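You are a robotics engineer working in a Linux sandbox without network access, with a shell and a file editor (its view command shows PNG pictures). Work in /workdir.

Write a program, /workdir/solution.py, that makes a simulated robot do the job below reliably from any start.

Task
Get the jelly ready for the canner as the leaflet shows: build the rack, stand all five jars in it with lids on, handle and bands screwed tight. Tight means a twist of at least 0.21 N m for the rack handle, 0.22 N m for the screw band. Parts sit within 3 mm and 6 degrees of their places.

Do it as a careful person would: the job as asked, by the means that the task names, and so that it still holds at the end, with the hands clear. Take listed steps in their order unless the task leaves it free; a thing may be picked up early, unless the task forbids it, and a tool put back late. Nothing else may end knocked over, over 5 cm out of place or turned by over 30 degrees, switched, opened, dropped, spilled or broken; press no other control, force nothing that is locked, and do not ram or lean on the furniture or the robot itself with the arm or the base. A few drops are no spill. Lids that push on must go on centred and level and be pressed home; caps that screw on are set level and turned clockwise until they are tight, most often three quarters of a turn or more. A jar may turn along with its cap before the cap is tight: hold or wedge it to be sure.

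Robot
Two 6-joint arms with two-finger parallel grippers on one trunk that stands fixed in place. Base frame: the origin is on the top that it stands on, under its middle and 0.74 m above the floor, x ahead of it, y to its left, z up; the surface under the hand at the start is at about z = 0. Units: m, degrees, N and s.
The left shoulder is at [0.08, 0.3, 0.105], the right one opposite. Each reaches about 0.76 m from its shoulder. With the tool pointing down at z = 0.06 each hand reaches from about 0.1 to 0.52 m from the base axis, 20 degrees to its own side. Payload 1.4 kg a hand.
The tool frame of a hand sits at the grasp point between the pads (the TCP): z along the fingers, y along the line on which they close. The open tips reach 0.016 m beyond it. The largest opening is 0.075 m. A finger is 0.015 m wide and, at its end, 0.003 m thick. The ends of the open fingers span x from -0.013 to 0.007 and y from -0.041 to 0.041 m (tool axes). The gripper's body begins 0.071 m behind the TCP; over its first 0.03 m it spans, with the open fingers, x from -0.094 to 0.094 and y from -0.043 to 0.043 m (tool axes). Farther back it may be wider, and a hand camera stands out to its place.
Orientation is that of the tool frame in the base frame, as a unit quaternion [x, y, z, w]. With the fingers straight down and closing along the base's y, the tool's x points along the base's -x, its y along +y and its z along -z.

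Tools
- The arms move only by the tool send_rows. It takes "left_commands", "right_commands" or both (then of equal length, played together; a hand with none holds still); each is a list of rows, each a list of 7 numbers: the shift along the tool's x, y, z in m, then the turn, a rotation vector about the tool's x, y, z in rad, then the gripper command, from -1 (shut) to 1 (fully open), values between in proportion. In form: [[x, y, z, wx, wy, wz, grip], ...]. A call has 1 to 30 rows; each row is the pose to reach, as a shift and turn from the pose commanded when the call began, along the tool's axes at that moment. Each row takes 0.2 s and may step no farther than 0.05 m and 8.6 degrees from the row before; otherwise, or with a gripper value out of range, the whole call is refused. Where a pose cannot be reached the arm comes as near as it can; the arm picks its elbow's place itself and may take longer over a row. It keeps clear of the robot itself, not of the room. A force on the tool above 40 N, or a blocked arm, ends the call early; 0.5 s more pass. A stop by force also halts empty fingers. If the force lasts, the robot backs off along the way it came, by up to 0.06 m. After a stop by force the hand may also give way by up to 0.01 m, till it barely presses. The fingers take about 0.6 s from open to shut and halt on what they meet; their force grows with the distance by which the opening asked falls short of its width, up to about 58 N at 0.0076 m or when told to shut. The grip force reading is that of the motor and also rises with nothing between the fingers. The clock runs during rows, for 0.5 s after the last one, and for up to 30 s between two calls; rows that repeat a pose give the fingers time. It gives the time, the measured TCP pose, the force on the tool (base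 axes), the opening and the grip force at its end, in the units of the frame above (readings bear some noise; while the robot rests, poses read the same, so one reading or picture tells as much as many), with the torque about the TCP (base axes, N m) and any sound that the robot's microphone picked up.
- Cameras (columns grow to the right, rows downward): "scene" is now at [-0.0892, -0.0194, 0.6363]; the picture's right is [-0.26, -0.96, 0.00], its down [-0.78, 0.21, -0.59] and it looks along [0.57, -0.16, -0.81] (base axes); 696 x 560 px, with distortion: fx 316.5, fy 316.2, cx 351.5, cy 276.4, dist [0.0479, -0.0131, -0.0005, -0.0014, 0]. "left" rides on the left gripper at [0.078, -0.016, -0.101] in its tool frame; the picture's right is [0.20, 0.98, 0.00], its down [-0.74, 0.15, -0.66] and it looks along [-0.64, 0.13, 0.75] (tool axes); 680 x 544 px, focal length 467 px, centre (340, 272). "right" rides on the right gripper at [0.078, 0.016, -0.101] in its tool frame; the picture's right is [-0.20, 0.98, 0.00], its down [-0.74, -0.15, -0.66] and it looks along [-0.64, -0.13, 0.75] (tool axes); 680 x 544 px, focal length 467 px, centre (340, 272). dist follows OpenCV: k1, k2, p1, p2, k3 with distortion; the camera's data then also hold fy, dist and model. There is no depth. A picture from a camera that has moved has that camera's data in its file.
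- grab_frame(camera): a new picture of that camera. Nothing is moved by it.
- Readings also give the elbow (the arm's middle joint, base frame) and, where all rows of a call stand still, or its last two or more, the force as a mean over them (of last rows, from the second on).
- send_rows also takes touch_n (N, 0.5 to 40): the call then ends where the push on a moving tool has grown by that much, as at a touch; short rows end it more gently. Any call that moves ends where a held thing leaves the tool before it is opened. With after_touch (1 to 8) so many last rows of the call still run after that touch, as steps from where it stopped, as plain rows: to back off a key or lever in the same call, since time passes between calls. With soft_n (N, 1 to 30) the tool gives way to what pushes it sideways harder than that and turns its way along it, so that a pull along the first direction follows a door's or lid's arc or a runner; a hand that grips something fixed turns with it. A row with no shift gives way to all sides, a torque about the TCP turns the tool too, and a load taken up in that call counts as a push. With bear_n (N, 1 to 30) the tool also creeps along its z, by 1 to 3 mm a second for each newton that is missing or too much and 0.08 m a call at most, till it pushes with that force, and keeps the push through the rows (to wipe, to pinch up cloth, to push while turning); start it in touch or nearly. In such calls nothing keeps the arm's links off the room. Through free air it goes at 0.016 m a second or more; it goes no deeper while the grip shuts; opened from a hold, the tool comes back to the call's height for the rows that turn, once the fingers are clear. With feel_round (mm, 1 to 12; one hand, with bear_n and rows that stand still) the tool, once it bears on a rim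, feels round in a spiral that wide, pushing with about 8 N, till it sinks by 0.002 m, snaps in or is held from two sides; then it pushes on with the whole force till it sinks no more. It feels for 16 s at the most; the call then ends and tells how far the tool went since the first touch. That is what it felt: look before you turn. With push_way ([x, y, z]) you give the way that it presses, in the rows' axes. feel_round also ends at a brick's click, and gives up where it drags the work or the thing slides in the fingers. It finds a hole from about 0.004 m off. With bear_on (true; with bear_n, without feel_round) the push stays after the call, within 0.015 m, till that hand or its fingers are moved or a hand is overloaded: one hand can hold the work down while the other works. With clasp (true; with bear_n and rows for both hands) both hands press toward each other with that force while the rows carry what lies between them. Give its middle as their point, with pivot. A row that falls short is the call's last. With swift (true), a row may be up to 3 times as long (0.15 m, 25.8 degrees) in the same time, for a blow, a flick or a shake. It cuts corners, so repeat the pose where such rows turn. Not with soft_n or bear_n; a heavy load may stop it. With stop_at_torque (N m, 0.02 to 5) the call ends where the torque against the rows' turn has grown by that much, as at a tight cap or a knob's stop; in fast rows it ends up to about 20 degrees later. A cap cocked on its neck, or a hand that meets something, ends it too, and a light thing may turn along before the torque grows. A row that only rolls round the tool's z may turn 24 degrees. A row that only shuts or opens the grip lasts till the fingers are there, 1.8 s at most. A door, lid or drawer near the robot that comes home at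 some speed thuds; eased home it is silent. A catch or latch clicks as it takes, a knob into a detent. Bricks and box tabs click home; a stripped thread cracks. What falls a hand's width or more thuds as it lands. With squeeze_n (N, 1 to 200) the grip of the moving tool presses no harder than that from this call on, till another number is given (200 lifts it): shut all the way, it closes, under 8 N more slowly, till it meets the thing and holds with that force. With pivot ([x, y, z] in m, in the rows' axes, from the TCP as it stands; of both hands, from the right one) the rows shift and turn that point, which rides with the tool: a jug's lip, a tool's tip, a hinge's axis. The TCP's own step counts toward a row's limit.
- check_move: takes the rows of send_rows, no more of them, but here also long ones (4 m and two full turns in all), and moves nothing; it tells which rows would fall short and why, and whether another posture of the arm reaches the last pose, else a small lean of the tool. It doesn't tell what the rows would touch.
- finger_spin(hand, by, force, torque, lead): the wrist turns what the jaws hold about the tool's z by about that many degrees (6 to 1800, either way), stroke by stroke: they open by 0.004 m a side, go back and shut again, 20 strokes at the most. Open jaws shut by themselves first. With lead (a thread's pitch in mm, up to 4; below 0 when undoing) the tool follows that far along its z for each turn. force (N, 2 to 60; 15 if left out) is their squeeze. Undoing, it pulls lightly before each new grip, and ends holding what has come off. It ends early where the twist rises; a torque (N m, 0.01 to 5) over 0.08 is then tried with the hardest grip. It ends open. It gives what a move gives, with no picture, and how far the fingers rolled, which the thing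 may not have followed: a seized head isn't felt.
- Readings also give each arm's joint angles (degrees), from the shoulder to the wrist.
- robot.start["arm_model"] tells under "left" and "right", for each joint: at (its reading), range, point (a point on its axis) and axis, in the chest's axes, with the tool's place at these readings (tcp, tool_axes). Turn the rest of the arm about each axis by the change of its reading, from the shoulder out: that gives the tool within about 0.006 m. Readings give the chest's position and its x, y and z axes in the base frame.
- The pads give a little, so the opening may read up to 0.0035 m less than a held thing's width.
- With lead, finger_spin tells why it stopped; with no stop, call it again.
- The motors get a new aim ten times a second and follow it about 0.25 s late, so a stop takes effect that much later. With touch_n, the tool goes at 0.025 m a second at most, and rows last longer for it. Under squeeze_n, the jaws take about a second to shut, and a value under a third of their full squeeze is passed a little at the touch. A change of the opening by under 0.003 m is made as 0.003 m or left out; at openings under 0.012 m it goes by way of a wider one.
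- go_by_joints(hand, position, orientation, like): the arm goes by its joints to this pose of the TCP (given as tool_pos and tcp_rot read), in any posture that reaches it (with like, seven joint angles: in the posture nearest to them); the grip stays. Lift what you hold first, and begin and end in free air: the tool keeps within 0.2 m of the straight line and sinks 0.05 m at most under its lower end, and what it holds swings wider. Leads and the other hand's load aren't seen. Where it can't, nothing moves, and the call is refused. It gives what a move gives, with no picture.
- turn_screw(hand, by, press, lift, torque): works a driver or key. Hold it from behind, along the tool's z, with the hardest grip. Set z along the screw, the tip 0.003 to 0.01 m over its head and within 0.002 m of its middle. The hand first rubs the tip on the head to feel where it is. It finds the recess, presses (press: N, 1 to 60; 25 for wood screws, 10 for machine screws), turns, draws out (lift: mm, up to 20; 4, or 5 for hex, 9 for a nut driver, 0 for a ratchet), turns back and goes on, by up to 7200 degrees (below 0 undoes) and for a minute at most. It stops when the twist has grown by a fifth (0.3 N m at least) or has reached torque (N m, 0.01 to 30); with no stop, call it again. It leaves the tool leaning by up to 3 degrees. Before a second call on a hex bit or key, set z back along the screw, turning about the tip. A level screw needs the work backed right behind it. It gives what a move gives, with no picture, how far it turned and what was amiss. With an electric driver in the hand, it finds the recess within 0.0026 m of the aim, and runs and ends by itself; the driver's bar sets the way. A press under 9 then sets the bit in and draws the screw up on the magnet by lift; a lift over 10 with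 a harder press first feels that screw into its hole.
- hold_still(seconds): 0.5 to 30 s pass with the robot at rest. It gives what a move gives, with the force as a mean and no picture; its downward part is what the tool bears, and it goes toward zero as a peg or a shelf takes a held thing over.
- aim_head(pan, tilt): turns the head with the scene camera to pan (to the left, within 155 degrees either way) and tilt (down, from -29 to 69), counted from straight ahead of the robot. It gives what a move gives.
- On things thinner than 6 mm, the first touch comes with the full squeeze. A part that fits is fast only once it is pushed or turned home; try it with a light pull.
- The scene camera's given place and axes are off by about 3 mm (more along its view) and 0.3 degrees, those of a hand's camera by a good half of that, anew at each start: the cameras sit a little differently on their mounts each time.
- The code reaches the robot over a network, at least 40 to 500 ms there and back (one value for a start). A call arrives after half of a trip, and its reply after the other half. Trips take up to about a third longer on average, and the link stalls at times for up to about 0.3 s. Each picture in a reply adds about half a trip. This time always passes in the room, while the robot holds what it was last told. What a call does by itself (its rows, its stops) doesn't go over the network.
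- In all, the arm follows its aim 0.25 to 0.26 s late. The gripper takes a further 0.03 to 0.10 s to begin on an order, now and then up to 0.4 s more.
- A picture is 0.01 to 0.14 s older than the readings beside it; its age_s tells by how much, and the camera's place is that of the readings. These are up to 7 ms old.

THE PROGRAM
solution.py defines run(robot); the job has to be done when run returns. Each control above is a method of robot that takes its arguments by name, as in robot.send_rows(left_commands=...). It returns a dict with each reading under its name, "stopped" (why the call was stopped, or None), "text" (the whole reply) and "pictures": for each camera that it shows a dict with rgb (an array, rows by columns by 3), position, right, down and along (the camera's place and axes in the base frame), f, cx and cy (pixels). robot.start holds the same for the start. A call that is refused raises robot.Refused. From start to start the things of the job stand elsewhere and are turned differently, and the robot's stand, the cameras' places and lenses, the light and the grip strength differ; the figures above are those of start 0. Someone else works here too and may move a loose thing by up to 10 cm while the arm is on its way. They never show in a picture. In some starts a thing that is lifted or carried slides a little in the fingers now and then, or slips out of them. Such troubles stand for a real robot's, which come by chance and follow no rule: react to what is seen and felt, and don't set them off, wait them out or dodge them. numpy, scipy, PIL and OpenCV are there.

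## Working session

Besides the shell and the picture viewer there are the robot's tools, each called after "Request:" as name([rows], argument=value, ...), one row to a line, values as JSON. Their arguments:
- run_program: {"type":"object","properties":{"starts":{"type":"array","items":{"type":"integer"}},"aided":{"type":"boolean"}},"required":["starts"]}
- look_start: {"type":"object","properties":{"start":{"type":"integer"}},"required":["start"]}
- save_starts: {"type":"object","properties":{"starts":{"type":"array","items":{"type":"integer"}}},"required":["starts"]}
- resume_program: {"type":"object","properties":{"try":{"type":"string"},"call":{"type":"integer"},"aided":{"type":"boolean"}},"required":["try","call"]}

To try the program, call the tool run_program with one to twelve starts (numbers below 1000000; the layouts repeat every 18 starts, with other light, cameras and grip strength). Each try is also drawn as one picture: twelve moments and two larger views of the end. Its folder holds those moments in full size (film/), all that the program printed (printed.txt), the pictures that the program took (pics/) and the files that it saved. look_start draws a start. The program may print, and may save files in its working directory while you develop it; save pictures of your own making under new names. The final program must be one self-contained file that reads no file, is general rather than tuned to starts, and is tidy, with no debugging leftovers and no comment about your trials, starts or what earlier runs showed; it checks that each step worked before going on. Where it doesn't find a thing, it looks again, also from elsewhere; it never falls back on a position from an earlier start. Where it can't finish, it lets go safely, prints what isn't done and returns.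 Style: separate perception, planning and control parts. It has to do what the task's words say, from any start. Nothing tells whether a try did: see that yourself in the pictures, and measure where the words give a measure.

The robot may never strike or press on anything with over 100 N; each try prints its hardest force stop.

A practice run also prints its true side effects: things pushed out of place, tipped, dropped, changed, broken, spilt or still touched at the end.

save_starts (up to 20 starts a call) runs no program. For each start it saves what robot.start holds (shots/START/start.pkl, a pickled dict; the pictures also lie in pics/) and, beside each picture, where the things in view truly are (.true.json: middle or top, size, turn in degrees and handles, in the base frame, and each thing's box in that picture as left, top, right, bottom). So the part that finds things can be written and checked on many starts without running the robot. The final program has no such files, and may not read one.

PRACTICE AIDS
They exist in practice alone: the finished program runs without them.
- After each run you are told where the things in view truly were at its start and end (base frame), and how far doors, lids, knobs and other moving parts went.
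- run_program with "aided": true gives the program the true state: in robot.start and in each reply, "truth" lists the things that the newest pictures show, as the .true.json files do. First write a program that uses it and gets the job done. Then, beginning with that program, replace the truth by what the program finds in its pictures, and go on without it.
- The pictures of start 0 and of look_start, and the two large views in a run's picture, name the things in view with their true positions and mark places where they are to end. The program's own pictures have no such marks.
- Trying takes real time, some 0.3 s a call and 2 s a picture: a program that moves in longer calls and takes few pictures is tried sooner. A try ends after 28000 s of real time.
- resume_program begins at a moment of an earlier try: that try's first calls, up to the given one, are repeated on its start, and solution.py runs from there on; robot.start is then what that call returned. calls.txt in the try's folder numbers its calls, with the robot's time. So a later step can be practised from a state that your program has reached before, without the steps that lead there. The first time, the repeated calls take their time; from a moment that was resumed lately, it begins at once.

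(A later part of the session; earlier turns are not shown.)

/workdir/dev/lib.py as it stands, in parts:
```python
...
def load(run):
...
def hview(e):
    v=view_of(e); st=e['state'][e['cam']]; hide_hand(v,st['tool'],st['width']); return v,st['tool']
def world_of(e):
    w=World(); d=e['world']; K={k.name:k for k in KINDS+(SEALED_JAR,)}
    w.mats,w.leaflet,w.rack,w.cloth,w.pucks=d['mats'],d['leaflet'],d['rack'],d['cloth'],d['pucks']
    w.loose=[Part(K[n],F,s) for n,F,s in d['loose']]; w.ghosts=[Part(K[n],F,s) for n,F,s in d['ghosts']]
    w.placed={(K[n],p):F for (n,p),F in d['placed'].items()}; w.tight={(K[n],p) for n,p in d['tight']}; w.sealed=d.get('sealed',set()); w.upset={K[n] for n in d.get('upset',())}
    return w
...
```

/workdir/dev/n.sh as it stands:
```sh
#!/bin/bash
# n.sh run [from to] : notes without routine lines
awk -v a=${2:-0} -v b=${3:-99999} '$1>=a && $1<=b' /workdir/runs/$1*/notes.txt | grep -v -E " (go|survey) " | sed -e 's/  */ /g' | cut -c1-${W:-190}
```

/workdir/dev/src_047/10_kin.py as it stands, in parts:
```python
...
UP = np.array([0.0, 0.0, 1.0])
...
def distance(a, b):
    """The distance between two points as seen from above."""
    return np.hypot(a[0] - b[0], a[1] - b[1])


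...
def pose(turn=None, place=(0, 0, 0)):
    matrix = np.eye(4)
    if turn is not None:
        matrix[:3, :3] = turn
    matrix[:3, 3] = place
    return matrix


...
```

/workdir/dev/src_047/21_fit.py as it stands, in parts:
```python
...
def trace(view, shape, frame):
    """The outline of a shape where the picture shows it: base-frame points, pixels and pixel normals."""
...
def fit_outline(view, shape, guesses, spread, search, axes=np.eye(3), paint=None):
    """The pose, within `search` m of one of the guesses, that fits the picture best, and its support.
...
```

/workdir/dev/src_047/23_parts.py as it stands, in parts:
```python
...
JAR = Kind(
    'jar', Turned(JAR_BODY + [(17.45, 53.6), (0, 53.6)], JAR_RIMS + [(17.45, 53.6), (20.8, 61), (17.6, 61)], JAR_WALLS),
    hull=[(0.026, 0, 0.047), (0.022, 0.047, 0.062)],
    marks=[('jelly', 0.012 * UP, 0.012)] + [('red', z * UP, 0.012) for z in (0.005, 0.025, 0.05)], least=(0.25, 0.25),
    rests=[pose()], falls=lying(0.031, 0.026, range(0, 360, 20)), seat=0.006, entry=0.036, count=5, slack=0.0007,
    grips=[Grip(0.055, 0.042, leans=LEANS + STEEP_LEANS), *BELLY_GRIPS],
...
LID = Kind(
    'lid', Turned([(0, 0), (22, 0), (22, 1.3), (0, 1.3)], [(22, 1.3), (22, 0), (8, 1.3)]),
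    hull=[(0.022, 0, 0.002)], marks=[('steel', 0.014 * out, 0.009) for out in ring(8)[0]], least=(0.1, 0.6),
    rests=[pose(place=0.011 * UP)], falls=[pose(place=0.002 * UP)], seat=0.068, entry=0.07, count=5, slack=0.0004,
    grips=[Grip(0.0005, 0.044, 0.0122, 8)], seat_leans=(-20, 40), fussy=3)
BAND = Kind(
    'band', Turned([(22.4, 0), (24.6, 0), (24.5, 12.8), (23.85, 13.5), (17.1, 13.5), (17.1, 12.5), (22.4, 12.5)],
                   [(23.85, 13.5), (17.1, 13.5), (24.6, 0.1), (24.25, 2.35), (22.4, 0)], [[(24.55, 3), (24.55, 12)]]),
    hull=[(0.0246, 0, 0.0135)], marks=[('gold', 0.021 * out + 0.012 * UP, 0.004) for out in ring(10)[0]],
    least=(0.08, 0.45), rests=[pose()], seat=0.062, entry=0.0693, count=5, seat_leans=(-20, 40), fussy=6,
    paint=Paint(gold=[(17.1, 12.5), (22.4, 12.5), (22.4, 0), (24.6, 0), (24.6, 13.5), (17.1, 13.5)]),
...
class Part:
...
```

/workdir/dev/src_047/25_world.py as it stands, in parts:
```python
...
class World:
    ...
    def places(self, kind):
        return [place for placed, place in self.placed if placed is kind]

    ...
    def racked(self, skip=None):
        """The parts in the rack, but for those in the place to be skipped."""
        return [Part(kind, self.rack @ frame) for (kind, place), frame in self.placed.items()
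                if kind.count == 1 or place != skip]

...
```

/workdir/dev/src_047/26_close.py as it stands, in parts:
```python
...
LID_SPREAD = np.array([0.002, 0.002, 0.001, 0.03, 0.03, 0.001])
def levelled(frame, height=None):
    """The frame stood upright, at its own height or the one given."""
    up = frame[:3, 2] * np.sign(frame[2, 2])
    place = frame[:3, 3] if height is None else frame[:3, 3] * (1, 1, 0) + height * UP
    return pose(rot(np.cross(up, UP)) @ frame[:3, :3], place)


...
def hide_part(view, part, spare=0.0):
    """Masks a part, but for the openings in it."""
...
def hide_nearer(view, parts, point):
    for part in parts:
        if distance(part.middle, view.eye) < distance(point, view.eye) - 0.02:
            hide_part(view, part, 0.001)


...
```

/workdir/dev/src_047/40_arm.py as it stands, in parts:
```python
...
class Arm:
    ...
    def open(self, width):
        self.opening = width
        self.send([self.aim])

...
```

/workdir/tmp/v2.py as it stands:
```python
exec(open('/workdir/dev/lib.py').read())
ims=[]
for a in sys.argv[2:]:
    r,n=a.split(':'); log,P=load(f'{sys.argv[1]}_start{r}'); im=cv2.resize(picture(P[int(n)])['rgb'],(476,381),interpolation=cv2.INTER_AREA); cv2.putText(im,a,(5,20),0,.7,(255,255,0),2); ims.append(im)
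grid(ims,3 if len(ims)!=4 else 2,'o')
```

```bash
cd /workdir && grep "lid=0.19" tmp/hangs.txt; cat > tmp/hg.py <<'EOF'
exec(open('/workdir/dev/lib.py').read())
import re
rows=[l.split() for l in open('/workdir/tmp/hangs.txt')]
cache={}
import random
random.seed(1)
for r in rows:
    pos=' z6 ' not in ' '.join(r)+' '
    if not pos and random.random()>0.12 and 'lid=0.19' not in r: continue
    run=r[0]
    if run not in cache: cache={run:load(run)}
    log,P=cache[run]; e=P[int(r[3][1:])]
    v,tool=hview(e); w=world_of(e); st=e['state'][e['cam']]
    band=tool@st['cargo'][1]
    hide_part(v,Part(BAND,band))
    place=min(w.places(JAR),key=lambda p:distance((w.rack@w.placed[JAR,p])[:3,3],band[:3,3]))
    standing=w.rack@w.placed[JAR,place]
    hide_nearer(v,w.racked(place),standing[:3,3])
    lidp=levelled(w.rack@w.placed[LID,place]) if (LID,place) in w.placed else None
    if lidp is None: print(run,'no lid'); continue
    left=fit_outline(v,LID.shape,[lidp],LID_SPREAD,0.005)[1]
    up=band@pose(place=0.0107*UP)
    f,hang=fit_outline(v,LID.shape,[up],(0.0007,0.0007,0.001,0.02,0.02,0.001),0.002)
    print(run,r[3],'POS' if pos else 'neg','left %.2f hang %.2f n=%d'%(left,hang,len(trace(v,LID.shape,up)[0])), [x for x in r if 'fits' in x or x.endswith(']')][:2])
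EOF
python3 tmp/hg.py 2>&1 | sort -k3,3 -k5,5n | cut -c1-110
```

```text
046_start132 3151 #1713 p405 hangs fits=[0.51 0.23] lid=0.19 T[jel -5,-0 z6 y47 t0]
041_start106 p158 POS left 0.00 hang 0.00 n=0 ['fits=[0.32', '0.45]']
041_start106 p241 POS left 0.00 hang 0.00 n=0 ['fits=[0.39', '0.41]']
041_start108 p289 POS left 0.00 hang 0.00 n=0 ['fits=[0.29', '0.37]']
041_start109 p227 POS left 0.00 hang 0.00 n=0 ['fits=[0.34', '0.41]']
041_start110 p187 POS left 0.00 hang 0.00 n=0 ['fits=[0.39', '0.52]']
041_start102 p167 POS left 0.12 hang 0.41 n=26 ['fits=[0.31', '0.44]']
041_start106 p134 POS left 0.12 hang 0.82 n=26 ['fits=[0.42', '0.62]']
041_start108 p214 POS left 0.12 hang 0.64 n=26 ['fits=[0.34', '0.45]']
041_start109 p204 POS left 0.13 hang 0.81 n=20 ['fits=[0.38', '0.50]']
041_start105 p162 POS left 0.15 hang 0.60 n=26 ['fits=[0.36', '0.49]']
041_start104 p286 POS left 0.16 hang 0.00 n=0 ['fits=[0.28', '0.39]']
041_start108 p168 POS left 0.17 hang 0.58 n=26 ['fits=[0.38', '0.51]']
041_start105 p122 POS left 0.19 hang 0.69 n=26 ['fits=[0.48', '0.43]']
041_start106 p184 POS left 0.19 hang 0.39 n=26 ['fits=[0.35', '0.48]']
041_start102 p143 POS left 0.20 hang 0.89 n=26 ['fits=[0.39', '0.53]']
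041_start106 p215 POS left 0.21 hang 0.86 n=26 ['fits=[0.44', '0.53]']
041_start107 p244 POS left 0.21 hang 0.75 n=26 ['fits=[0.41', '0.52]']
041_start107 p304 POS left 0.21 hang 0.00 n=0 ['fits=[0.32', '0.49]']
041_start104 p156 POS left 0.22 hang 0.67 n=26 ['fits=[0.33', '0.49]']
041_start108 p190 POS left 0.22 hang 0.60 n=26 ['fits=[0.35', '0.44]']
041_start110 p125 POS left 0.22 hang 0.28 n=26 ['fits=[0.42', '0.55]']
041_start104 p223 POS left 0.23 hang 0.65 n=26 ['fits=[0.39', '0.53]']
041_start110 p212 POS left 0.23 hang 0.60 n=26 ['fits=[0.35', '0.56]']
041_start104 p188 POS left 0.25 hang 0.27 n=26 ['fits=[0.33', '0.51]']
041_start110 p238 POS left 0.25 hang 0.00 n=0 ['fits=[0.27', '0.35]']
041_start102 p120 POS left 0.26 hang 0.24 n=22 ['fits=[0.41', '0.55]']
041_start103 p172 POS left 0.26 hang 0.44 n=26 ['fits=[0.43', '0.42]']
041_start107 p192 POS left 0.26 hang 0.82 n=26 ['fits=[0.42', '0.54]']
041_start108 p238 POS left 0.26 hang 0.00 n=0 ['fits=[0.25', '0.33]']
041_start109 p141 POS left 0.26 hang 0.17 n=26 ['fits=[0.36', '0.44]']
041_start109 p181 POS left 0.26 hang 0.21 n=26 ['fits=[0.32', '0.51]']
041_start102 p243 POS left 0.27 hang 0.35 n=26 ['fits=[0.33', '0.59]']
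041_start104 p257 POS left 0.27 hang 0.74 n=26 ['fits=[0.30', '0.35]']
041_start107 p220 POS left 0.29 hang 0.56 n=26 ['fits=[0.44', '0.55]']
041_start107 p280 POS left 0.29 hang 0.30 n=26 ['fits=[0.42', '0.44]']
041_start102 p213 POS left 0.30 hang 0.75 n=21 ['fits=[0.42', '0.55]']
041_start110 p148 POS left 0.31 hang 0.37 n=26 ['fits=[0.34', '0.45]']
047_start144 p178 POS left 0.40 hang 0.15 n=26 ['fits=[0.33', '0.44]']
046_start132 p405 neg left 0.19 hang 0.00 n=11 ['fits=[0.51', '0.23]']
041_start109 p246 neg left 0.64 hang 0.00 n=0 ['fits=[0.55', '0.33]']
046_start139 p279 neg left 0.69 hang 0.11 n=26 ['fits=[0.60', '0.41]']
041_start104 p174 neg left 0.70 hang 0.14 n=26 ['fits=[0.54', '0.42]']
041_start104 p177 neg left 0.71 hang 0.20 n=26 ['fits=[0.55', '0.44]']
041_start108 p157 neg left 0.75 hang 0.05 n=26 ['fits=[0.58', '0.35]']
044_start116 p140 neg left 0.75 hang 0.05 n=26 ['fits=[0.50', '0.36]']
047_start142 p209 neg left 0.77 hang 0.05 n=13 ['fits=[0.61', '0.37]']
041_start109 p158 neg left 0.79 hang 0.11 n=26 ['fits=[0.59', '0.44]']
044_start118 p188 neg left 0.79 hang 0.11 n=26 ['fits=[0.63', '0.34]']
046_start128 p184 neg left 0.79 hang 0.07 n=26 ['fits=[0.65', '0.39]']
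047_start130 p245 neg left 0.79 hang 0.10 n=26 ['fits=[0.49', '0.44]']
047_start132 p317 neg left 0.79 hang 0.05 n=26 ['fits=[0.67', '0.39]']
046_start132 p333 neg left 0.80 hang 0.07 n=26 ['fits=[0.54', '0.28]']
047_start132 p274 neg left 0.80 hang 0.07 n=26 ['fits=[0.56', '0.36]']
047_start132 p320 neg left 0.80 hang 0.05 n=26 ['fits=[0.63', '0.38]']
046_start139 p242 neg left 0.82 hang 0.09 n=26 ['fits=[0.57', '0.33]']
046_start139 p248 neg left 0.82 hang 0.04 n=26 ['fits=[0.54', '0.38]']
047_start130 p349 neg left 0.82 hang 0.16 n=26 ['fits=[0.63', '0.31]']
047_start140 p448 neg left 0.82 hang 0.06 n=26 ['fits=[0.57', '0.34]']
047_start145 p125 neg left 0.82 hang 0.05 n=26 ['fits=[0.49', '0.38]']
044_start118 p191 neg left 0.83 hang 0.10 n=26 ['fits=[0.62', '0.37]']
046_start139 p245 neg left 0.83 hang 0.09 n=26 ['fits=[0.58', '0.31]']
047_start142 p180 neg left 0.83 hang 0.06 n=26 ['fits=[0.61', '0.37]']
041_start106 p201 neg left 0.84 hang 0.14 n=13 ['fits=[0.73', '0.33]']
044_start113 p128 neg left 0.84 hang 0.16 n=26 ['fits=[0.63', '0.46]']
047_start145 p147 neg left 0.84 hang 0.12 n=26 ['fits=[0.59', '0.35]']
046_start135 p217 neg left 0.91 hang 0.06 n=26 ['fits=[0.74', '0.39]']
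```

```bash
cd /workdir && W=170 dev/n.sh 047_start140 | grep -E "SETBACK|HOP|SEATED|LIFT|RUN DOWN|HANDLE T|fallen|SOUND|second" | cut -c1-165 | awk '$1>650' | head -90
```

```text
 691 #399 p84 SEATED jar place=3 off=(-0.3 0.2 0.7|0.2 -0.1 0.0) T[jel +2,-2 z6 y-156 t0] T[pla -60,+23 z0 y178 t0]
 691 #400 p85 HOP jar left grip0 lean20 from (525,256,8.0 t0) to None (160,-143,0.0 t0) cost 3.5 q[ -5 35 -19 -36 2 4]
 708 #403 p86 SETBACK the left arm finds no free way go:2338 < take:2402 < install:2826 < attempt:3007
 724 #410 p89 HOP jar left grip0 lean30 from (518,255,6.4 t15) to None (130,-68,0.0 t0) cost 3.6 q[ -5 43 -33 -26 -1 -6]
 764 #428 p93 HOP jar right grip0 lean-0 from (130,-68,0.0 t0) to 2 (347,-185,6.0 t0) cost 0.3 q[ 74 5 24 -29 0 -6]
 811 #449 p97 SEATED jar place=2 off=(0.0 -0.1 0.5|0.0 -0.2 0.0) T[jel +0,+1 z6 y-113 t0] T[pla +3,+66 z0 y178 t0]
 811 #450 p98 HOP lid right grip0 lean10 from (324,78,19.0 t0) to 4 (390,-68,68.0 t0) cost 0.3 q[ 55 46 -29 -27 -1 -5]
 853 #479 p102 SEATED lid place=4 off=(-0.9 0.2 -0.8|-0.2 -0.4 0.0) T[lid -1,-1 z66 y-127 t0] T[jel +0,-1 z6 y62 t0]
 853 #480 p103 HOP lid left grip0 lean-10 from (249,255,19.0 t0) to 0 (312,-65,68.0 t0) cost 1.8 q[-13 7 32 -29 0 -2]
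 902 #507 p107 SEATED lid place=0 off=(-1.5 0.4 -0.9|1.2 -0.0 0.0) T[lid -0,-3 z66 y-29 t0] T[jel -0,-3 z6 y-170 t0]
 902 #508 p108 HOP lid right grip0 lean20 from (399,78,19.0 t0) to 1 (285,-138,68.0 t0) cost 2.0 q[ 48 46 -29 -37 -1 -2]
 963 #539 p112 second look lid off=None
 1012 #552 p117 SEATED lid place=1 off=(3.1 6.0 -1.1|1.8 -1.5 0.0) T[lid -22,+48 z6 y-143 t0] T[jel +1,-0 z6 y-107 t0]
 1012 #552 p117 SETBACK the lid doesn't sit well check_seat:2860 < install:2835 < attempt:3007
 1030 #560 p120 HOP lid right grip0 lean-10 from (279,-139,66.9 t2) to 2 (347,-186,68.0 t0) cost 3.8 q[ 51 -4 30 -28 8 -103]
 1058 #562 p121 SETBACK the lid is not where it was take:2392 < install:2826 < attempt:3007
 1223 #632 p152 SETBACK no lid is within reach install:2822 < attempt:3007
 1385 #703 p183 HOP lid right grip0 lean0 from (279,-139,66.9 t2) to 3 (411,-143,68.0 t0) cost 3.9 q[ 44 -1 26 -23 -2 -110]
 1392 #706 p184 SETBACK the lid is not where it was take:2392 < install:2826 < attempt:3007
 1447 #718 p187 SETBACK no lid is within reach install:2822 < attempt:3007
 1598 #785 p218 HOP lid left grip0 lean-20 from (322,256,19.0 t0) to 1 (286,-137,68.0 t0) cost 2.2 q[-20 27 10 -19 -10 28]
 1654 #820 p224 SEATED lid place=1 off=(-1.4 -1.5 -0.5|-2.3 0.8 0.0) T[lid +2,-1 z64 y138 t6] T[jel -2,-1 z6 y-107 t0]
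 1782 #886 p254 SETBACK no lid is within reach install:2822 < attempt:3007
 1944 #958 p286 SETBACK no lid is within reach install:2822 < attempt:3007
 2108 #1030 p318 SETBACK no lid is within reach install:2822 < attempt:3007
 2271 #1102 p350 SETBACK no lid is within reach install:2822 < attempt:3007
 2434 #1174 p382 SETBACK no lid is within reach install:2822 < attempt:3007
 2598 #1246 p414 SETBACK no lid is within reach install:2822 < attempt:3007
 2617 #1255 p417 HOP band right grip0 lean-0 from (207,-473,8.0 t0) to 0 (314,-62,62.0 t0) cost 0.1 q[-50 4 33 -38 0 0]
 2695 #1289 p426 SEATED band place=0 off=(-2.1 2.5 1.7|-0.2 -0.2 0.0) T[ban -115,+164 z-2 y-127 t14] T[jel -2,-2 z6 y-170 t0]
 2759 #1330 p433 RUN DOWN high=64.54 now=60.51 T[ban -116,+163 z-2 y-127 t14]
 2759 #1330 p433 LIFT right lean=-10 q=[52.3 29.1 -8.1 -14.7 7.8 -50.9] (160,-60,80.0 t50)
 2870 #1406 p442 SEATED sealed jar place=0 off=(-0.1 0.3 2.1|-0.0 -0.3 0.0) T[jel +0,+1 z6 y126 t0] T[pla +36,-55 z0 y178 t0]
 2870 #1407 p443 HOP band right grip0 lean-0 from (199,101,8.0 t0) to 4 (391,-66,62.0 t0) cost 0.5 q[ 71 48 -31 -17 0 1]
 2957 #1465 p457 SEATED band place=4 off=(0.7 1.3 1.0|-0.2 0.1 -0.0) T[ban -2,-0 z62 y178 t0] T[jel -2,-0 z6 y62 t0]
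 3028 #1513 p465 RUN DOWN high=63.46 now=60.43 T[ban -1,+1 z59 y90 t0]
 3028 #1513 p465 LIFT right lean=10 q=[34.9 30.0 -12.8 -27.2 0.2 1.2] (200,-60,80.0 t50)
 3161 #1607 p477 SEATED sealed jar place=4 off=(-0.2 0.5 1.0|-0.4 0.1 0.0) T[jel -2,-1 z6 y-55 t0] T[pla -42,-52 z0 y178 t0]
 3161 #1608 p478 HOP band right grip0 lean-0 from (252,-292,8.0 t0) to 1 (288,-132,62.0 t0) cost 1.8 q[ 0 -3 41 -38 0 10]
 3186 #1621 p482 SETBACK the lid doesn't sit well offer:2576 < put_in:2593 < install:2834 < attempt:3007
 3223 #1639 p486 HOP lid right grip0 lean10 from (291,-135,67.5 t5) to 3 (410,-143,68.0 t0) cost 3.3 q[ 36 -1 25 -37 6 22]
 3267 #1660 p493 SETBACK the lid or its place doesn't show aim_at:2499 < offer:2571 < put_in:2593 < install:2834 < attempt:3007
```

```bash
cd /workdir && W=200 dev/n.sh 047_start140 902 1015; W=200 dev/n.sh 047_start140 1598 1660; python3 tmp/v2.py 047 140:110 140:111 140:112 140:115 140:221 140:224
```

```text
 902 #507 p107 racked fit=0.78 moved=(0.5 -1.4 -0.9|-0.7 1.0 0.0)
 902 #507 p107 SEATED lid place=0 off=(-1.5 0.4 -0.9|1.2 -0.0 0.0) T[lid -0,-3 z66 y-29 t0] T[jel -0,-3 z6 y-170 t0]
 902 #508 p108 HOP lid right grip0 lean20 from (399,78,19.0 t0) to 1 (285,-138,68.0 t0) cost 2.0 q[ 48 46 -29 -37 -1 -2]
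 923 #514 p109 locate lid fit=0.88 (398,78,19.2 t0) moved=(-0.8 -0.7 0.2|0.1 -0.2 0.0) T[lid -1,-1 z17 y-90 t0]
 924 #516 p110 locate lid fit=0.88 (398,78,20.1 t0) moved=(0.2 0.3 0.8|0.1 -0.3 -0.0) T[lid -1,-1 z17 y-90 t0]
 929 #519 p110 shut width=42.60 miss=(0.3 0.2 2.2|0.2 -0.1 0.0) moved=(0.3 0.5 -1.1|0.1 -0.1 0.0)
 938 #523 p111 in hand lid fit=0.86 moved=(-0.3 -0.0 -0.5|0.0 -0.3 -0.0)
 938 #523 p111 racked fit=0.69 moved=(0.5 -0.1 1.0|-0.1 0.1 -0.0)
 938 #523 p111 aim miss=(1.8 0.0 -0.0|0.1 0.2 0.1)
 948 #530 p111 trim n=7 miss=[0.34 0.16]
 951 #531 p111 lowered sunk=-1.15 off=[1.84 1.09] T[lid +1,+0 z70 y-127 t1]
 960 #535 p111 pinched w=44.20 z=-3.15 T[lid -7,+18 z55 y-166 t89]
 963 #539 p112 racked fit=0.36 moved=(1.5 0.6 0.4|-0.6 0.3 0.0)
 963 #539 p112 second look lid off=None
 982 #546 p114 rack fit=0.55 moved=(0.9 0.1 1.3|-0.5 -0.1 -0.4)
 1007 #548 p115 racked fit=0.38 moved=(-7.5 -4.2 -1.6|-0.6 3.5 0.0)
 1010 #550 p116 racked fit=0.37 moved=(-6.3 5.6 -1.6|0.2 1.4 -0.0)
 1012 #552 p117 racked fit=0.84 moved=(-6.7 -0.8 -1.1|0.2 2.3 0.0)
 1012 #552 p117 SEATED lid place=1 off=(3.1 6.0 -1.1|1.8 -1.5 0.0) T[lid -22,+48 z6 y-143 t0] T[jel +1,-0 z6 y-107 t0]
 1012 #552 p117 SETBACK the lid doesn't sit well check_seat:2860 < install:2835 < attempt:3007
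 1598 #785 p218 HOP lid left grip0 lean-20 from (322,256,19.0 t0) to 1 (286,-137,68.0 t0) cost 2.2 q[-20 27 10 -19 -10 28]
 1615 #790 p219 locate lid fit=0.91 (322,255,18.9 t0) moved=(-0.3 -1.6 -0.1|0.1 0.2 0.0) T[lid +0,-2 z17 y-90 t0]
 1616 #792 p220 locate lid fit=0.88 (322,254,19.2 t0) moved=(-0.2 -0.6 0.2|0.0 0.2 0.0) T[lid +0,-1 z17 y-90 t0]
 1621 #794 p220 shut width=42.80 miss=(-0.0 -1.1 0.3|-0.1 0.1 0.2) moved=(0.3 1.4 -0.9|0.2 -0.2 -0.4)
 1629 #798 p221 in hand lid fit=0.78 moved=(-0.4 0.4 0.3|-0.3 1.0 -0.1)
 1629 #798 p221 racked fit=0.53 moved=(3.4 3.9 -0.1|-0.0 -0.0 0.0)
 1629 #798 p221 aim miss=(3.5 5.2 -0.0|0.4 0.8 -0.1)
 1630 #800 p222 in hand lid fit=0.74 moved=(-0.3 0.1 0.3|0.0 -0.1 0.0)
 1630 #800 p222 racked fit=0.49 moved=(0.4 0.0 -0.1|0.0 -0.1 0.0)
 1630 #800 p222 aim miss=(2.4 -2.2 -0.0|-0.2 -0.0 0.0)
 1632 #802 p223 in hand lid fit=0.76 moved=(-0.0 0.1 0.0|0.1 -0.2 0.0)
 1632 #802 p223 racked fit=0.48 moved=(0.1 -0.1 -0.0|-0.1 -0.0 -0.0)
 1632 #802 p223 aim miss=(-0.3 0.4 -0.0|-0.1 -0.1 -0.1)
 1645 #811 p223 trim n=8 miss=[0.55 0.61]
 1646 #812 p223 lowered sunk=-2.17 off=[-0.50 -1.21] T[lid +1,-1 z71 y143 t1]
 1651 #816 p223 pinched w=42.80 z=0.78 T[lid +3,-1 z65 y138 t6]
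 1654 #820 p224 racked fit=0.68 moved=(2.0 -0.4 -0.5|0.6 -2.3 0.0)
 1654 #820 p224 SEATED lid place=1 off=(-1.4 -1.5 -0.5|-2.3 0.8 0.0) T[lid +2,-1 z64 y138 t6] T[jel -2,-1 z6 y-107 t0]
```

View /workdir/tmp/o.png

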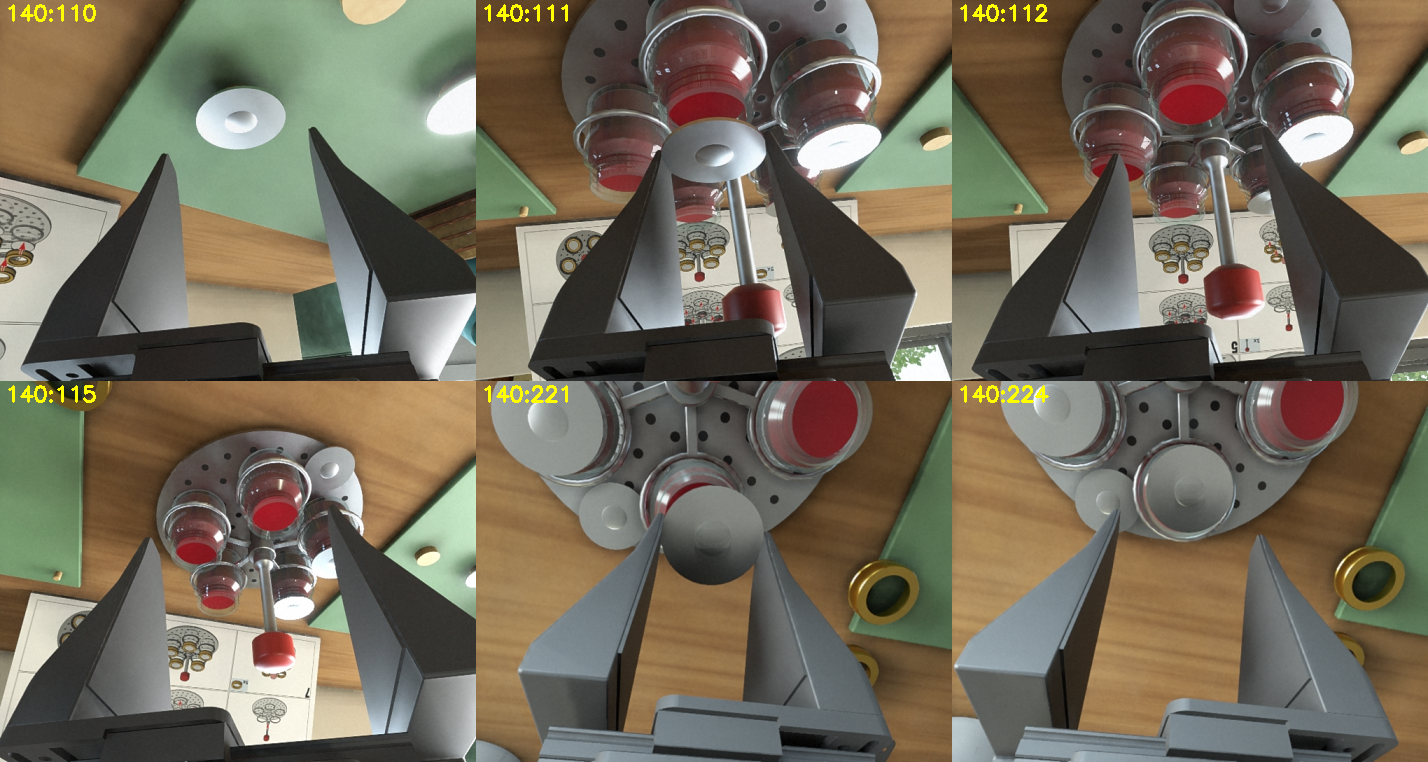

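```bash
cd /workdir && W=170 dev/n.sh 047_start134 | grep -E "SETBACK|HOP lid|SEATED lid|fallen|SOUND|second|locate lid|in hand lid" | cut -c1-175 | awk '$1>650' | head -70
```

```text
 767 #381 p85 HOP lid left grip0 lean-0 from (393,468,19.0 t0) to 0 (374,317,68.0 t0) cost 0.0 q[ 27 35 -9 -25 0 -3]
 774 #384 p86 locate lid fit=0.87 (401,475,19.6 t0) moved=(7.5 7.4 0.6|-0.1 -0.1 0.0) T[lid -4,+2 z17 y-90 t0]
 776 #386 p87 locate lid fit=0.85 (401,475,20.3 t0) moved=(0.4 0.3 0.7|0.0 -0.3 0.0) T[lid -4,+2 z17 y-90 t0]
 795 #396 p88 in hand lid fit=0.81 moved=(0.2 0.2 0.3|-0.1 0.0 0.0)
 809 #405 p89 SEATED lid place=0 off=(0.8 1.2 -0.8|0.9 1.2 0.0) T[lid -3,+2 z66 y-104 t0] T[jel -4,+1 z6 y-74 t0]
 809 #406 p90 HOP lid left grip0 lean-0 from (319,469,19.0 t0) to 3 (361,194,68.0 t0) cost 0.0 q[ 33 21 11 -32 0 3]
 813 #408 p91 locate lid fit=0.86 (326,474,19.3 t0) moved=(6.7 5.8 0.3|0.0 -0.0 -0.0) T[lid -4,+3 z17 y-90 t0]
 815 #410 p92 locate lid fit=0.85 (326,475,20.3 t0) moved=(0.4 0.7 1.0|0.1 0.0 0.0) T[lid -4,+2 z17 y-90 t0]
 833 #419 p93 in hand lid fit=0.81 moved=(0.0 0.3 0.6|0.2 -0.2 -0.0)
 835 #421 p94 in hand lid fit=0.80 moved=(-0.1 0.0 0.2|0.1 -0.3 0.0)
 851 #431 p95 SEATED lid place=3 off=(0.9 0.9 -1.0|0.6 0.6 -0.0) T[lid -4,+2 z66 y-141 t0] T[jel -3,+2 z6 y-174 t0]
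 851 #432 p96 HOP lid left grip0 lean-0 from (319,555,19.0 t0) to 4 (414,251,68.0 t0) cost 0.0 q[ 44 32 -6 -27 0 4]
 857 #434 p97 locate lid fit=0.88 (325,562,20.0 t0) moved=(5.8 7.0 1.0|-0.0 -0.1 -0.0) T[lid -3,+3 z17 y-90 t0]
 859 #436 p98 locate lid fit=0.88 (326,563,20.6 t0) moved=(0.5 1.1 0.6|-0.1 -0.2 -0.0) T[lid -4,+2 z17 y-90 t0]
 878 #446 p99 in hand lid fit=0.74 moved=(0.6 0.3 0.4|0.1 0.4 -0.0)
 880 #448 p100 in hand lid fit=0.71 moved=(-0.1 0.0 0.1|0.1 -0.0 -0.0)
 900 #460 p101 SEATED lid place=4 off=(1.3 2.0 -0.5|-0.2 0.7 -0.0) T[lid -3,+3 z66 y-118 t0] T[jel -3,+3 z6 y56 t0]
 900 #461 p102 HOP lid left grip0 lean-0 from (251,651,19.0 t0) to 1 (297,300,68.0 t0) cost 1.0 q[ 55 31 -3 -27 0 85]
 905 #463 p103 locate lid fit=0.84 (250,650,20.4 t1) moved=(-0.1 -1.0 1.4|-0.1 -0.5 -0.0) T[lid -3,+3 z17 y-90 t0]
 908 #465 p104 locate lid fit=0.83 (251,650,20.8 t0) moved=(0.7 0.7 0.4|-0.1 -0.2 -0.0) T[lid -4,+3 z17 y-90 t0]
 924 #474 p104 SETBACK the left arm was stopped: stopped in row 9 (left hand): the held thing left the tool; the commanded pose is now the measured one send:2152 < follow
 1104 #539 p131 HOP lid left grip0 lean-10 from (320,643,19.0 t0) to 1 (297,299,68.0 t0) cost 1.4 q[ 43 32 -3 -31 -10 103]
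 1110 #542 p132 locate lid fit=0.89 (325,650,20.1 t0) moved=(4.9 7.8 1.1|0.1 -0.1 0.0) T[lid -3,+3 z17 y-90 t0]
 1112 #544 p133 locate lid fit=0.91 (325,651,20.7 t0) moved=(0.1 0.3 0.6|0.2 -0.0 0.0) T[lid -3,+2 z17 y-90 t0]
 1128 #550 p134 in hand lid fit=0.81 moved=(-0.1 0.3 0.2|-0.0 0.1 -0.0)
 1130 #552 p135 in hand lid fit=0.82 moved=(0.1 0.0 -0.0|-0.0 -0.1 -0.0)
 1147 #563 p136 SEATED lid place=1 off=(-1.0 0.6 -0.5|-0.4 0.4 0.0) T[lid -3,+3 z66 y54 t0] T[jel -3,+3 z6 y-166 t0]
 1286 #624 p162 SETBACK no lid is within reach install:2822 < attempt:3007
 1502 #692 p190 SETBACK no lid is within reach install:2822 < attempt:3007
 1686 #758 p218 SETBACK no lid is within reach install:2822 < attempt:3007
 1872 #825 p245 SETBACK no lid is within reach install:2822 < attempt:3007
 2145 #899 p276 SETBACK no lid is within reach install:2822 < attempt:3007
 2329 #966 p304 SETBACK no lid is within reach install:2822 < attempt:3007
 2469 #981 p310 SETBACK the rack doesn't show find_rack:2762 < attempt:3007
 2527 #1001 p318 SETBACK the band or its place doesn't show aim_at:2499 < offer:2571 < put_in:2593 < install:2834 < attempt:3007
 3368 #1407 p396 SETBACK the left arm was stopped: stopped in row 6 (left hand): the held thing left the tool; the commanded pose is now the measured one send:2152 < foll
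 3424 #1429 p405 fallen sealed jar spot=[369.5 191.6 38.2] (365,193,6.7 t1) fit=0.72 share=0.54 over=False T[jel -3,+3 z6 y145 t0]
 3915 #1679 p451 HOP lid left grip0 lean-10 from (253,472,19.0 t0) to 2 (290,222,68.0 t0) cost 0.8 q[ 41 20 15 -25 0 1]
 3918 #1681 p452 locate lid fit=0.61 (256,476,8.0 t1) moved=(2.6 4.2 -11.0|-0.6 0.3 0.0) T[lid -3,+3 z8 y154 t180]
 3918 #1681 p452 SETBACK the lid lies otherwise than it seemed to take:2395 < install:2826 < attempt:3007
 3934 #1688 p455 HOP lid left grip0 lean0 from (256,476,8.0 t0) to 2 (290,223,68.0 t0) cost 4.2 q[ 42 12 25 -38 0 2]
 3957 #1690 p456 locate lid fit=0.56 (258,477,8.0 t0) moved=(1.5 0.9 -0.0|0.3 0.0 0.0) T[lid -5,+2 z8 y154 t180]
 3959 #1692 p457 locate lid fit=0.57 (259,476,8.2 t0) moved=(1.0 -0.8 0.1|0.4 0.1 0.0) T[lid -6,+3 z8 y154 t180]
 3974 #1699 p457 SETBACK the left arm was stopped: stopped in row 15 (left hand): the held thing left the tool; the commanded pose is now the measured one send:2152 < fol
 4134 #1756 p480 SETBACK no lid is within reach install:2822 < attempt:3007
```

```bash
cd /workdir && for f in runs/047*/notes.txt; do r=$(basename $(dirname $f)); sed -e 's/  */ /g' $f | awk -v r=${r#047_start} '/HOP lid/{lean=$8; side=$6} / lowered .*T\[lid/{low=$5" "$6$7$8" "$(NF-3)" "$(NF-2)" "$NF} / pinched /{pin=$5" "$6} /SEATED lid/{ for(i=1;i<=NF;i++) if($i=="T[lid"){t=$(i+1)" "$(i+2)" "$(i+4)}; for(i=1;i<=NF;i++) if($i=="T[jel"){j=$(i+1)}; print r,$3,side,lean,low,"|",pin,"|",t,"jar",j; pin=""}'; done | cut -c1-150
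```

```text
129 p101 left lean-0 sunk=1.42 off=[-0.030.20]T[lid -3,+1 z67 t0] |  | -3,+3 z66 t0] jar -2,+2
129 p107 left lean-0 sunk=-1.72 off=[0.37-0.16]T[lid -3,+2 z71 t1] | w=42.50 z=-1.62 | -2,+1 z66 t0] jar -3,+2
129 p112 left lean-0 sunk=-1.15 off=[1.110.39]T[lid -2,+2 z70 t1] | w=42.90 z=-3.05 | -3,+2 z66 t0] jar -2,+3
129 p118 left lean-10 sunk=-0.43 off=[1.13-1.17]T[lid -2,-1 z69 t1] | w=42.90 z=-4.24 | -3,-0 z66 t0] jar -2,-0
129 p123 left lean10 sunk=0.93 off=[-0.680.04]T[lid -4,+1 z68 t0] | w=42.90 z=-1.30 | -2,+1 z66 t0] jar -3,+1
130 p157 right lean10 sunk=-1.67 off=[1.160.89]T[lid -1,-2 z70 t0] | w=42.60 z=-0.42 | -2,-3 z66 t0] jar -2,-3
130 p162 left lean-10 sunk=0.24 off=[1.220.44]T[lid -2,-1 z68 t1] | w=42.60 z=-3.46 | -2,-1 z66 t0] jar -2,-1
130 p167 right lean20 sunk=-2.50 off=[2.51.5]T[lid +0,-0 z71 t0] | w=42.90 z=-3.43 | -2,-0 z66 t0] jar -2,-0
130 p173 right lean-20 sunk=-4.10 off=[-0.291.77]T[lid -2,+1 z73 t0] | w=42.20 z=4.18 | -2,-0 z65 t4] jar -4,-3
130 p182 right lean10 sunk=0.92 off=[-0.18-0.07]T[lid -2,-2 z68 t1] | w=42.90 z=-3.04 | -2,-2 z66 t0] jar -2,-2
130 p217 right lean-0 sunk=-2.81 off=[0.820.09]T[lid -1,-1 z68 t5] | w=42.90 z=-1.99 | -1,-2 z66 t0] jar -1,-2
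132 p206 right lean10 sunk=-3.47 off=[0.901.39]T[lid -3,+0 z71 t1] | w=42.70 z=-1.40 | -4,-1 z66 t0] jar -5,-1
132 p223 right lean10 sunk=3.15 off=[-0.370.31]T[lid -5,-2 z65 t0] |  | -4,-1 z66 t0] jar -4,-1
132 p230 left lean-20 sunk=-3.36 off=[-0.981.01]T[lid -3,+2 z70 t3] | w=42.70 z=2.56 | +1,+2 z68 t0] jar -7,-7
132 p235 right lean30 sunk=3.20 off=[1.200.41]T[lid -4,+1 z66 t0] |  | -4,+1 z66 t0] jar -4,+1
132 p244 right lean10 sunk=3.68 off=[-0.91-0.08]T[lid -5,+1 z65 t0] |  | -6,+1 z66 t0] jar -6,+1
132 p402 right lean30 sunk=3.33 off=[0.66-0.88]T[lid -5,+1 z66 t0] |  | -5,+1 z66 t0] jar -4,+1
134 p89 left lean-0 sunk=-0.92 off=[0.220.86]T[lid -4,+1 z69 t0] | w=42.80 z=-2.17 | -3,+2 z66 t0] jar -4,+1
134 p95 left lean-0 sunk=4.19 off=[0.26-0.11]T[lid -5,+0 z65 t1] |  | -4,+2 z66 t0] jar -3,+2
134 p101 left lean-0 sunk=-1.30 off=[0.270.40]T[lid -4,+1 z70 t1] | w=42.50 z=-1.04 | -3,+3 z66 t0] jar -3,+3
134 p136 left lean-10 sunk=-3.65 off=[1.52-1.01]T[lid -2,+1 z71 t2] | w=42.80 z=-3.48 | -3,+3 z66 t0] jar -3,+3
135 p114 right lean10 sunk=-2.92 off=[-0.470.41]T[lid -3,-4 z72 t1] | w=42.90 z=-1.32 | -4,-3 z66 t0] jar -3,-3
135 p120 left lean-10 sunk=0.98 off=[0.30-0.50]T[lid -0,-2 z67 t0] | w=42.90 z=-2.73 | -2,-3 z66 t0] jar -2,-3
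135 p125 right lean20 sunk=2.98 off=[-1.190.52]T[lid -4,-3 z65 t0] |  | -4,-3 z66 t0] jar -4,-3
135 p131 right lean40 sunk=-1.09 off=[0.33.1]T[lid -3,-1 z69 t2] | w=43.20 z=-2.79 | -3,-1 z66 t0] jar -3,-1
135 p141 right lean10 sunk=2.37 off=[-0.66-0.08]T[lid -4,-2 z66 t1] |  | -4,-3 z66 t0] jar -3,-2
140 p102 right lean10 sunk=-1.21 off=[-0.830.86]T[lid -1,-1 z70 t1] | w=42.80 z=-0.89 | -1,-1 z66 t0] jar +0,-1
140 p107 left lean-10 sunk=-1.11 off=[-0.01-1.63]T[lid -1,-4 z70 t1] | w=42.60 z=-3.07 | -0,-3 z66 t0] jar -0,-3
140 p117 right lean20 sunk=-1.15 off=[1.841.09]T[lid +1,+0 z70 t1] | w=44.20 z=-3.15 | -22,+48 z6 t0] jar +1,-0
140 p224 left lean-20 sunk=-2.17 off=[-0.50-1.21]T[lid +1,-1 z71 t1] | w=42.80 z=0.78 | +2,-1 z64 t6] jar -2,-1
141 p127 left lean-0 sunk=-1.68 off=[-0.290.24]T[lid -1,-1 z70 t1] | w=42.40 z=-3.49 | +0,-1 z66 t0] jar +0,-1
141 p132 left lean-0 sunk=-1.23 off=[0.01-0.11]T[lid +0,+1 z69 t1] | w=43.00 z=-4.74 | -1,+1 z66 t0] jar -1,-0
141 p137 left lean10 sunk=-0.46 off=[1.08-0.14]T[lid -1,-1 z69 t0] | w=42.60 z=-0.52 | +0,+0 z66 t0] jar +0,+0
141 p142 left lean-10 sunk=0.56 off=[-0.22-0.71]T[lid +0,-3 z68 t1] | w=42.80 z=-1.94 | +0,-1 z66 t0] jar +0,-1
141 p147 left lean-10 sunk=-1.99 off=[-0.06-0.01]T[lid -0,-2 z70 t2] | w=42.80 z=0.67 | +2,-1 z66 t0] jar +2,-1
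142 p85 left lean-0 sunk=-0.52 off=[-0.700.86]T[lid -3,+2 z70 t0] | w=42.80 z=-0.63 | -1,-1 z66 t0] jar -1,-1
142 p91 left lean-0 sunk=-2.82 off=[0.550.04]T[lid +0,+0 z72 t1] | w=42.50 z=-2.42 | +0,+0 z66 t0] jar -1,+0
142 p96 left lean-0 sunk=-0.45 off=[-0.48-0.71]T[lid -2,-2 z70 t0] | w=42.80 z=-2.69 | -0,-1 z66 t0] jar -0,-2
142 p102 left lean-10 sunk=-2.71 off=[0.72-0.90]T[lid -1,-1 z72 t0] | w=42.50 z=-3.52 | -1,-1 z66 t0] jar -2,-2
142 p118 left lean-0 sunk=-1.53 off=[0.56-0.15]T[lid -1,-1 z70 t1] | w=42.80 z=-2.78 | -1,-1 z66 t0] jar -1,-1
143 p106 right lean10 sunk=-0.31 off=[-1.030.26]T[lid +0,+0 z70 t1] | w=43.00 z=-3.45 | +3,+1 z66 t0] jar +2,+1
143 p111 left lean-10 sunk=-2.20 off=[-1.37-0.52]T[lid +0,+2 z71 t1] | w=42.80 z=0.52 | +0,+2 z66 t0] jar +1,+2
143 p116 right lean-10 sunk=-1.19 off=[0.730.16]T[lid +2,+2 z71 t2] | w=43.00 z=-3.73 | +1,+2 z66 t0] jar +1,+2
143 p122 right lean30 sunk=3.52 off=[1.690.77]T[lid +3,+2 z65 t0] |  | +3,+2 z66 t0] jar +3,+2
143 p131 right lean10 sunk=-0.11 off=[-0.74-0.25]T[lid -0,+1 z70 t0] | w=42.40 z=-3.98 | +2,-0 z66 t0] jar +1,-0
144 p91 right lean-0 sunk=1.30 off=[-0.660.36]T[lid -1,-1 z68 t1] |  | +1,+0 z66 t0] jar +1,+1
144 p96 right lean10 sunk=3.37 off=[-1.450.45]T[lid -2,-1 z65 t0] |  | -2,-1 z66 t0] jar -1,-1
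144 p101 right lean-10 sunk=1.06 off=[0.840.28]T[lid +1,-2 z67 t1] |  | +1,+0 z66 t0] jar +1,-1
144 p106 right lean30 sunk=-1.01 off=[3.11.7]T[lid +3,+1 z69 t1] | w=42.90 z=-4.35 | +4,+0 z66 t0] jar +3,+0
144 p111 right lean30 sunk=-0.67 off=[2.12.0]T[lid +2,-0 z68 t1] | w=42.90 z=-4.27 | +1,-1 z66 t0] jar +1,-0
145 p97 left lean-0 sunk=-1.92 off=[-0.06-0.37]T[lid -3,+1 z72 t0] | w=42.70 z=-1.68 | -1,+2 z66 t0] jar -2,+1
145 p103 left lean-0 sunk=-0.42 off=[-0.681.13]T[lid -5,+1 z69 t1] | w=42.70 z=-3.45 | -4,+1 z66 t0] jar -4,+0
145 p109 left lean-0 sunk=0.41 off=[0.430.44]T[lid -3,+2 z68 t1] | w=42.80 z=-3.30 | -3,+2 z66 t0] jar -3,+3
145 p114 left lean-0 sunk=-1.74 off=[1.99-1.24]T[lid -0,-1 z69 t1] | w=43.20 z=-4.85 | +0,+2 z66 t0] jar +0,+1
145 p119 left lean-0 sunk=-2.16 off=[0.57-0.52]T[lid -2,-1 z71 t1] | w=42.70 z=-1.27 | -1,+0 z66 t0] jar -1,-1
```

```bash
cd /workdir && cat tmp/drops.py; python3 tmp/drops.py '04' 2>&1 | cut -c1-170 | tail -70
```

```text
exec(open('/workdir/dev/lib.py').read())
import re
for f in sorted(glob.glob('/workdir/runs/'+(sys.argv[1] if len(sys.argv)>1 else '04[46]')+'*/notes.txt')):
    run=f.split('/')[-2]; L=open(f).read().split('\n'); log=None
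    for i,l in enumerate(L):
        if ' HOP ' in l: kind=re.search(r'HOP (sealed jar|\w+)',l)[1]
        if ' LIFT ' in l: kind='sealed jar'
        if ' shut ' in l: ts=float(l.split()[0])
        if ' stopped ' in l and 'SETBACK' not in l and 'left the tool' in l:
            if log is None: log=pickle.load(open(f[:-9]+'log.pkl','rb'))
            t,_,p=l.split()[:3]; p=int(p[1:]); at=np.array(re.findall(r'\((-?\d+),(-?\d+),(\S+) t',l)[-1],float)/1e3
            name={'jar':'jelly','sealed jar':'jelly'}.get(kind,kind)
            rack=log[p-1]['world']['rack'][:3,3]; best=[]
            before=[np.array(x['centre']) for e in log[max(p-25,0):p] for x in (e['truth'] or []) if name in x['name']]
            for e in log[p:p+12]:
                for x in (e['truth'] or []):
                    if name in x['name']:
                        new=min([np.linalg.norm(np.array(x['centre'])-b) for b in before],default=1)
                        best.append((new<0.003,distance(x['centre'],at),x))
            x=min(best,key=lambda b:b[:2])[2] if best else None
            where=re.findall(r'(\w+):\d+',L[i+1])[2:7] if 'SETBACK' in L[i+1] else ''
            print(run[:3],run[9:],t,kind,'dt%.0f'%(float(t)-ts),'tool z%.0f r%.0f'%(at[2]*1e3,distance(at,rack)*1e3),'->', x and 'r%.0f z%.0f tilt%d d%.0f'%(distance(x['centre'],rack)*1e3,x['centre'][2]*1e3,x['tilt'],distance(x['centre'],at)*1e3),'p%d'%p,' '.join(where))
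041 104 548 jar dt56 tool z73 r280 -> r68 z37 tilt0 d224 p54 
041 107 868 jar dt4 tool z143 r176 -> r200 z26 tilt90 d31 p103 drive go aim_at offer put_in
041 107 1616 sealed jar dt3 tool z114 r65 -> r66 z80 tilt2 d1 p193 pass_through move lift tighten_band attempt
041 108 980 jar dt54 tool z73 r418 -> r69 z83 tilt3 d374 p110 
044 112 660 jar dt54 tool z72 r351 -> r66 z83 tilt2 d292 p80 
044 112 711 jar dt3 tool z103 r372 -> r65 z83 tilt2 d309 p86 pass_through move lift install attempt
044 113 2082 sealed jar dt4 tool z142 r79 -> r65 z54 tilt57 d30 p272 drive go tighten_band attempt
044 115 2094 sealed jar dt5 tool z147 r69 -> r69 z53 tilt43 d37 p234 drive go tighten_band attempt
044 116 1544 sealed jar dt1 tool z114 r65 -> r66 z78 tilt3 d2 p194 pass_through move lift tighten_band attempt
044 116 2251 sealed jar dt20 tool z172 r129 -> r121 z28 tilt85 d33 p275 drive go aim_at offer put_in
044 119 690 jar dt54 tool z72 r366 -> r234 z31 tilt0 d352 p76 
044 120 165 divider dt2 tool z53 r300 -> r5 z39 tilt0 d305 p24 pass_through move lift install attempt
044 121 1388 jar dt68 tool z74 r348 -> r156 z31 tilt0 d309 p151 
044 127 1595 sealed jar dt20 tool z129 r123 -> r68 z77 tilt4 d55 p202 drive go aim_at offer put_in
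046 129 285 handle dt8 tool z178 r1 -> r53 z38 tilt110 d54 p41 pass_through move aim_at offer put_in
046 130 263 handle dt2 tool z130 r130 -> r5 z121 tilt2 d126 p35 pass_through move lift install attempt
046 130 771 jar dt4 tool z158 r169 -> r179 z39 tilt0 d14 p77 drive go aim_at offer put_in
046 130 3011 sealed jar dt20 tool z154 r116 -> r119 z35 tilt11 d10 p330 drive go aim_at offer put_in
046 133 2077 sealed jar dt2 tool z109 r71 -> r67 z80 tilt4 d4 p249 pass_through move lift tighten_band attempt
046 134 897 jar dt2 tool z103 r407 -> r68 z37 tilt0 d460 p98 pass_through move lift install attempt
046 134 2248 sealed jar dt20 tool z140 r127 -> r125 z26 tilt90 d29 p271 drive go aim_at offer put_in
046 134 2848 lid dt24 tool z167 r72 -> r124 z2 tilt0 d58 p335 drive go set_down recover attempt
046 135 636 jar dt4 tool z92 r155 -> r163 z31 tilt0 d31 p70 drive go aim_at offer put_in
046 135 1432 sealed jar dt2 tool z116 r67 -> r63 z79 tilt3 d5 p162 pass_through move lift tighten_band attempt
046 135 2065 sealed jar dt8 tool z161 r137 -> r231 z26 tilt90 d133 p234 drive go tighten_band attempt
046 137 1720 sealed jar dt3 tool z106 r65 -> r68 z82 tilt3 d3 p175 pass_through move lift tighten_band attempt
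047 129 1948 sealed jar dt2 tool z104 r68 -> r175 z54 tilt14 d238 p239 pass_through move lift tighten_band attempt
047 129 2102 sealed jar dt5 tool z150 r131 -> r142 z26 tilt90 d100 p254 drive go aim_at offer put_in
047 130 2506 sealed jar dt3 tool z121 r69 -> r194 z132 tilt35 d233 p265 pass_through move lift tighten_band attempt
047 130 2692 sealed jar dt23 tool z186 r96 -> r154 z26 tilt90 d58 p280 drive go aim_at offer put_in
047 132 3218 band dt2 tool z43 r348 -> r253 z7 tilt0 d245 p377 pass_through move lift install attempt
047 134 922 lid dt5 tool z94 r206 -> r241 z18 tilt158 d52 p104 drive go aim_at offer put_in
047 134 3366 sealed jar dt3 tool z112 r62 -> r61 z37 tilt0 d1 p396 pass_through move lift tighten_band attempt
047 134 3972 lid dt6 tool z174 r52 -> r106 z7 tilt20 d67 p457 drive go aim_at offer put_in
047 135 807 jar dt2 tool z97 r382 -> r376 z35 tilt12 d7 p91 pass_through move lift install attempt
047 135 1799 band dt4 tool z81 r155 -> r172 z12 tilt13 d25 p203 drive go aim_at offer put_in
047 136 379 handle dt9 tool z98 r90 -> r107 z27 tilt70 d26 p44 drive go set_down install attempt
047 136 1662 handle dt6 tool z79 r189 -> r193 z16 tilt91 d4 p181 drive go set_down install attempt
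047 143 2110 sealed jar dt2 tool z127 r196 -> r190 z31 tilt0 d7 p239 withdraw recover attempt
```

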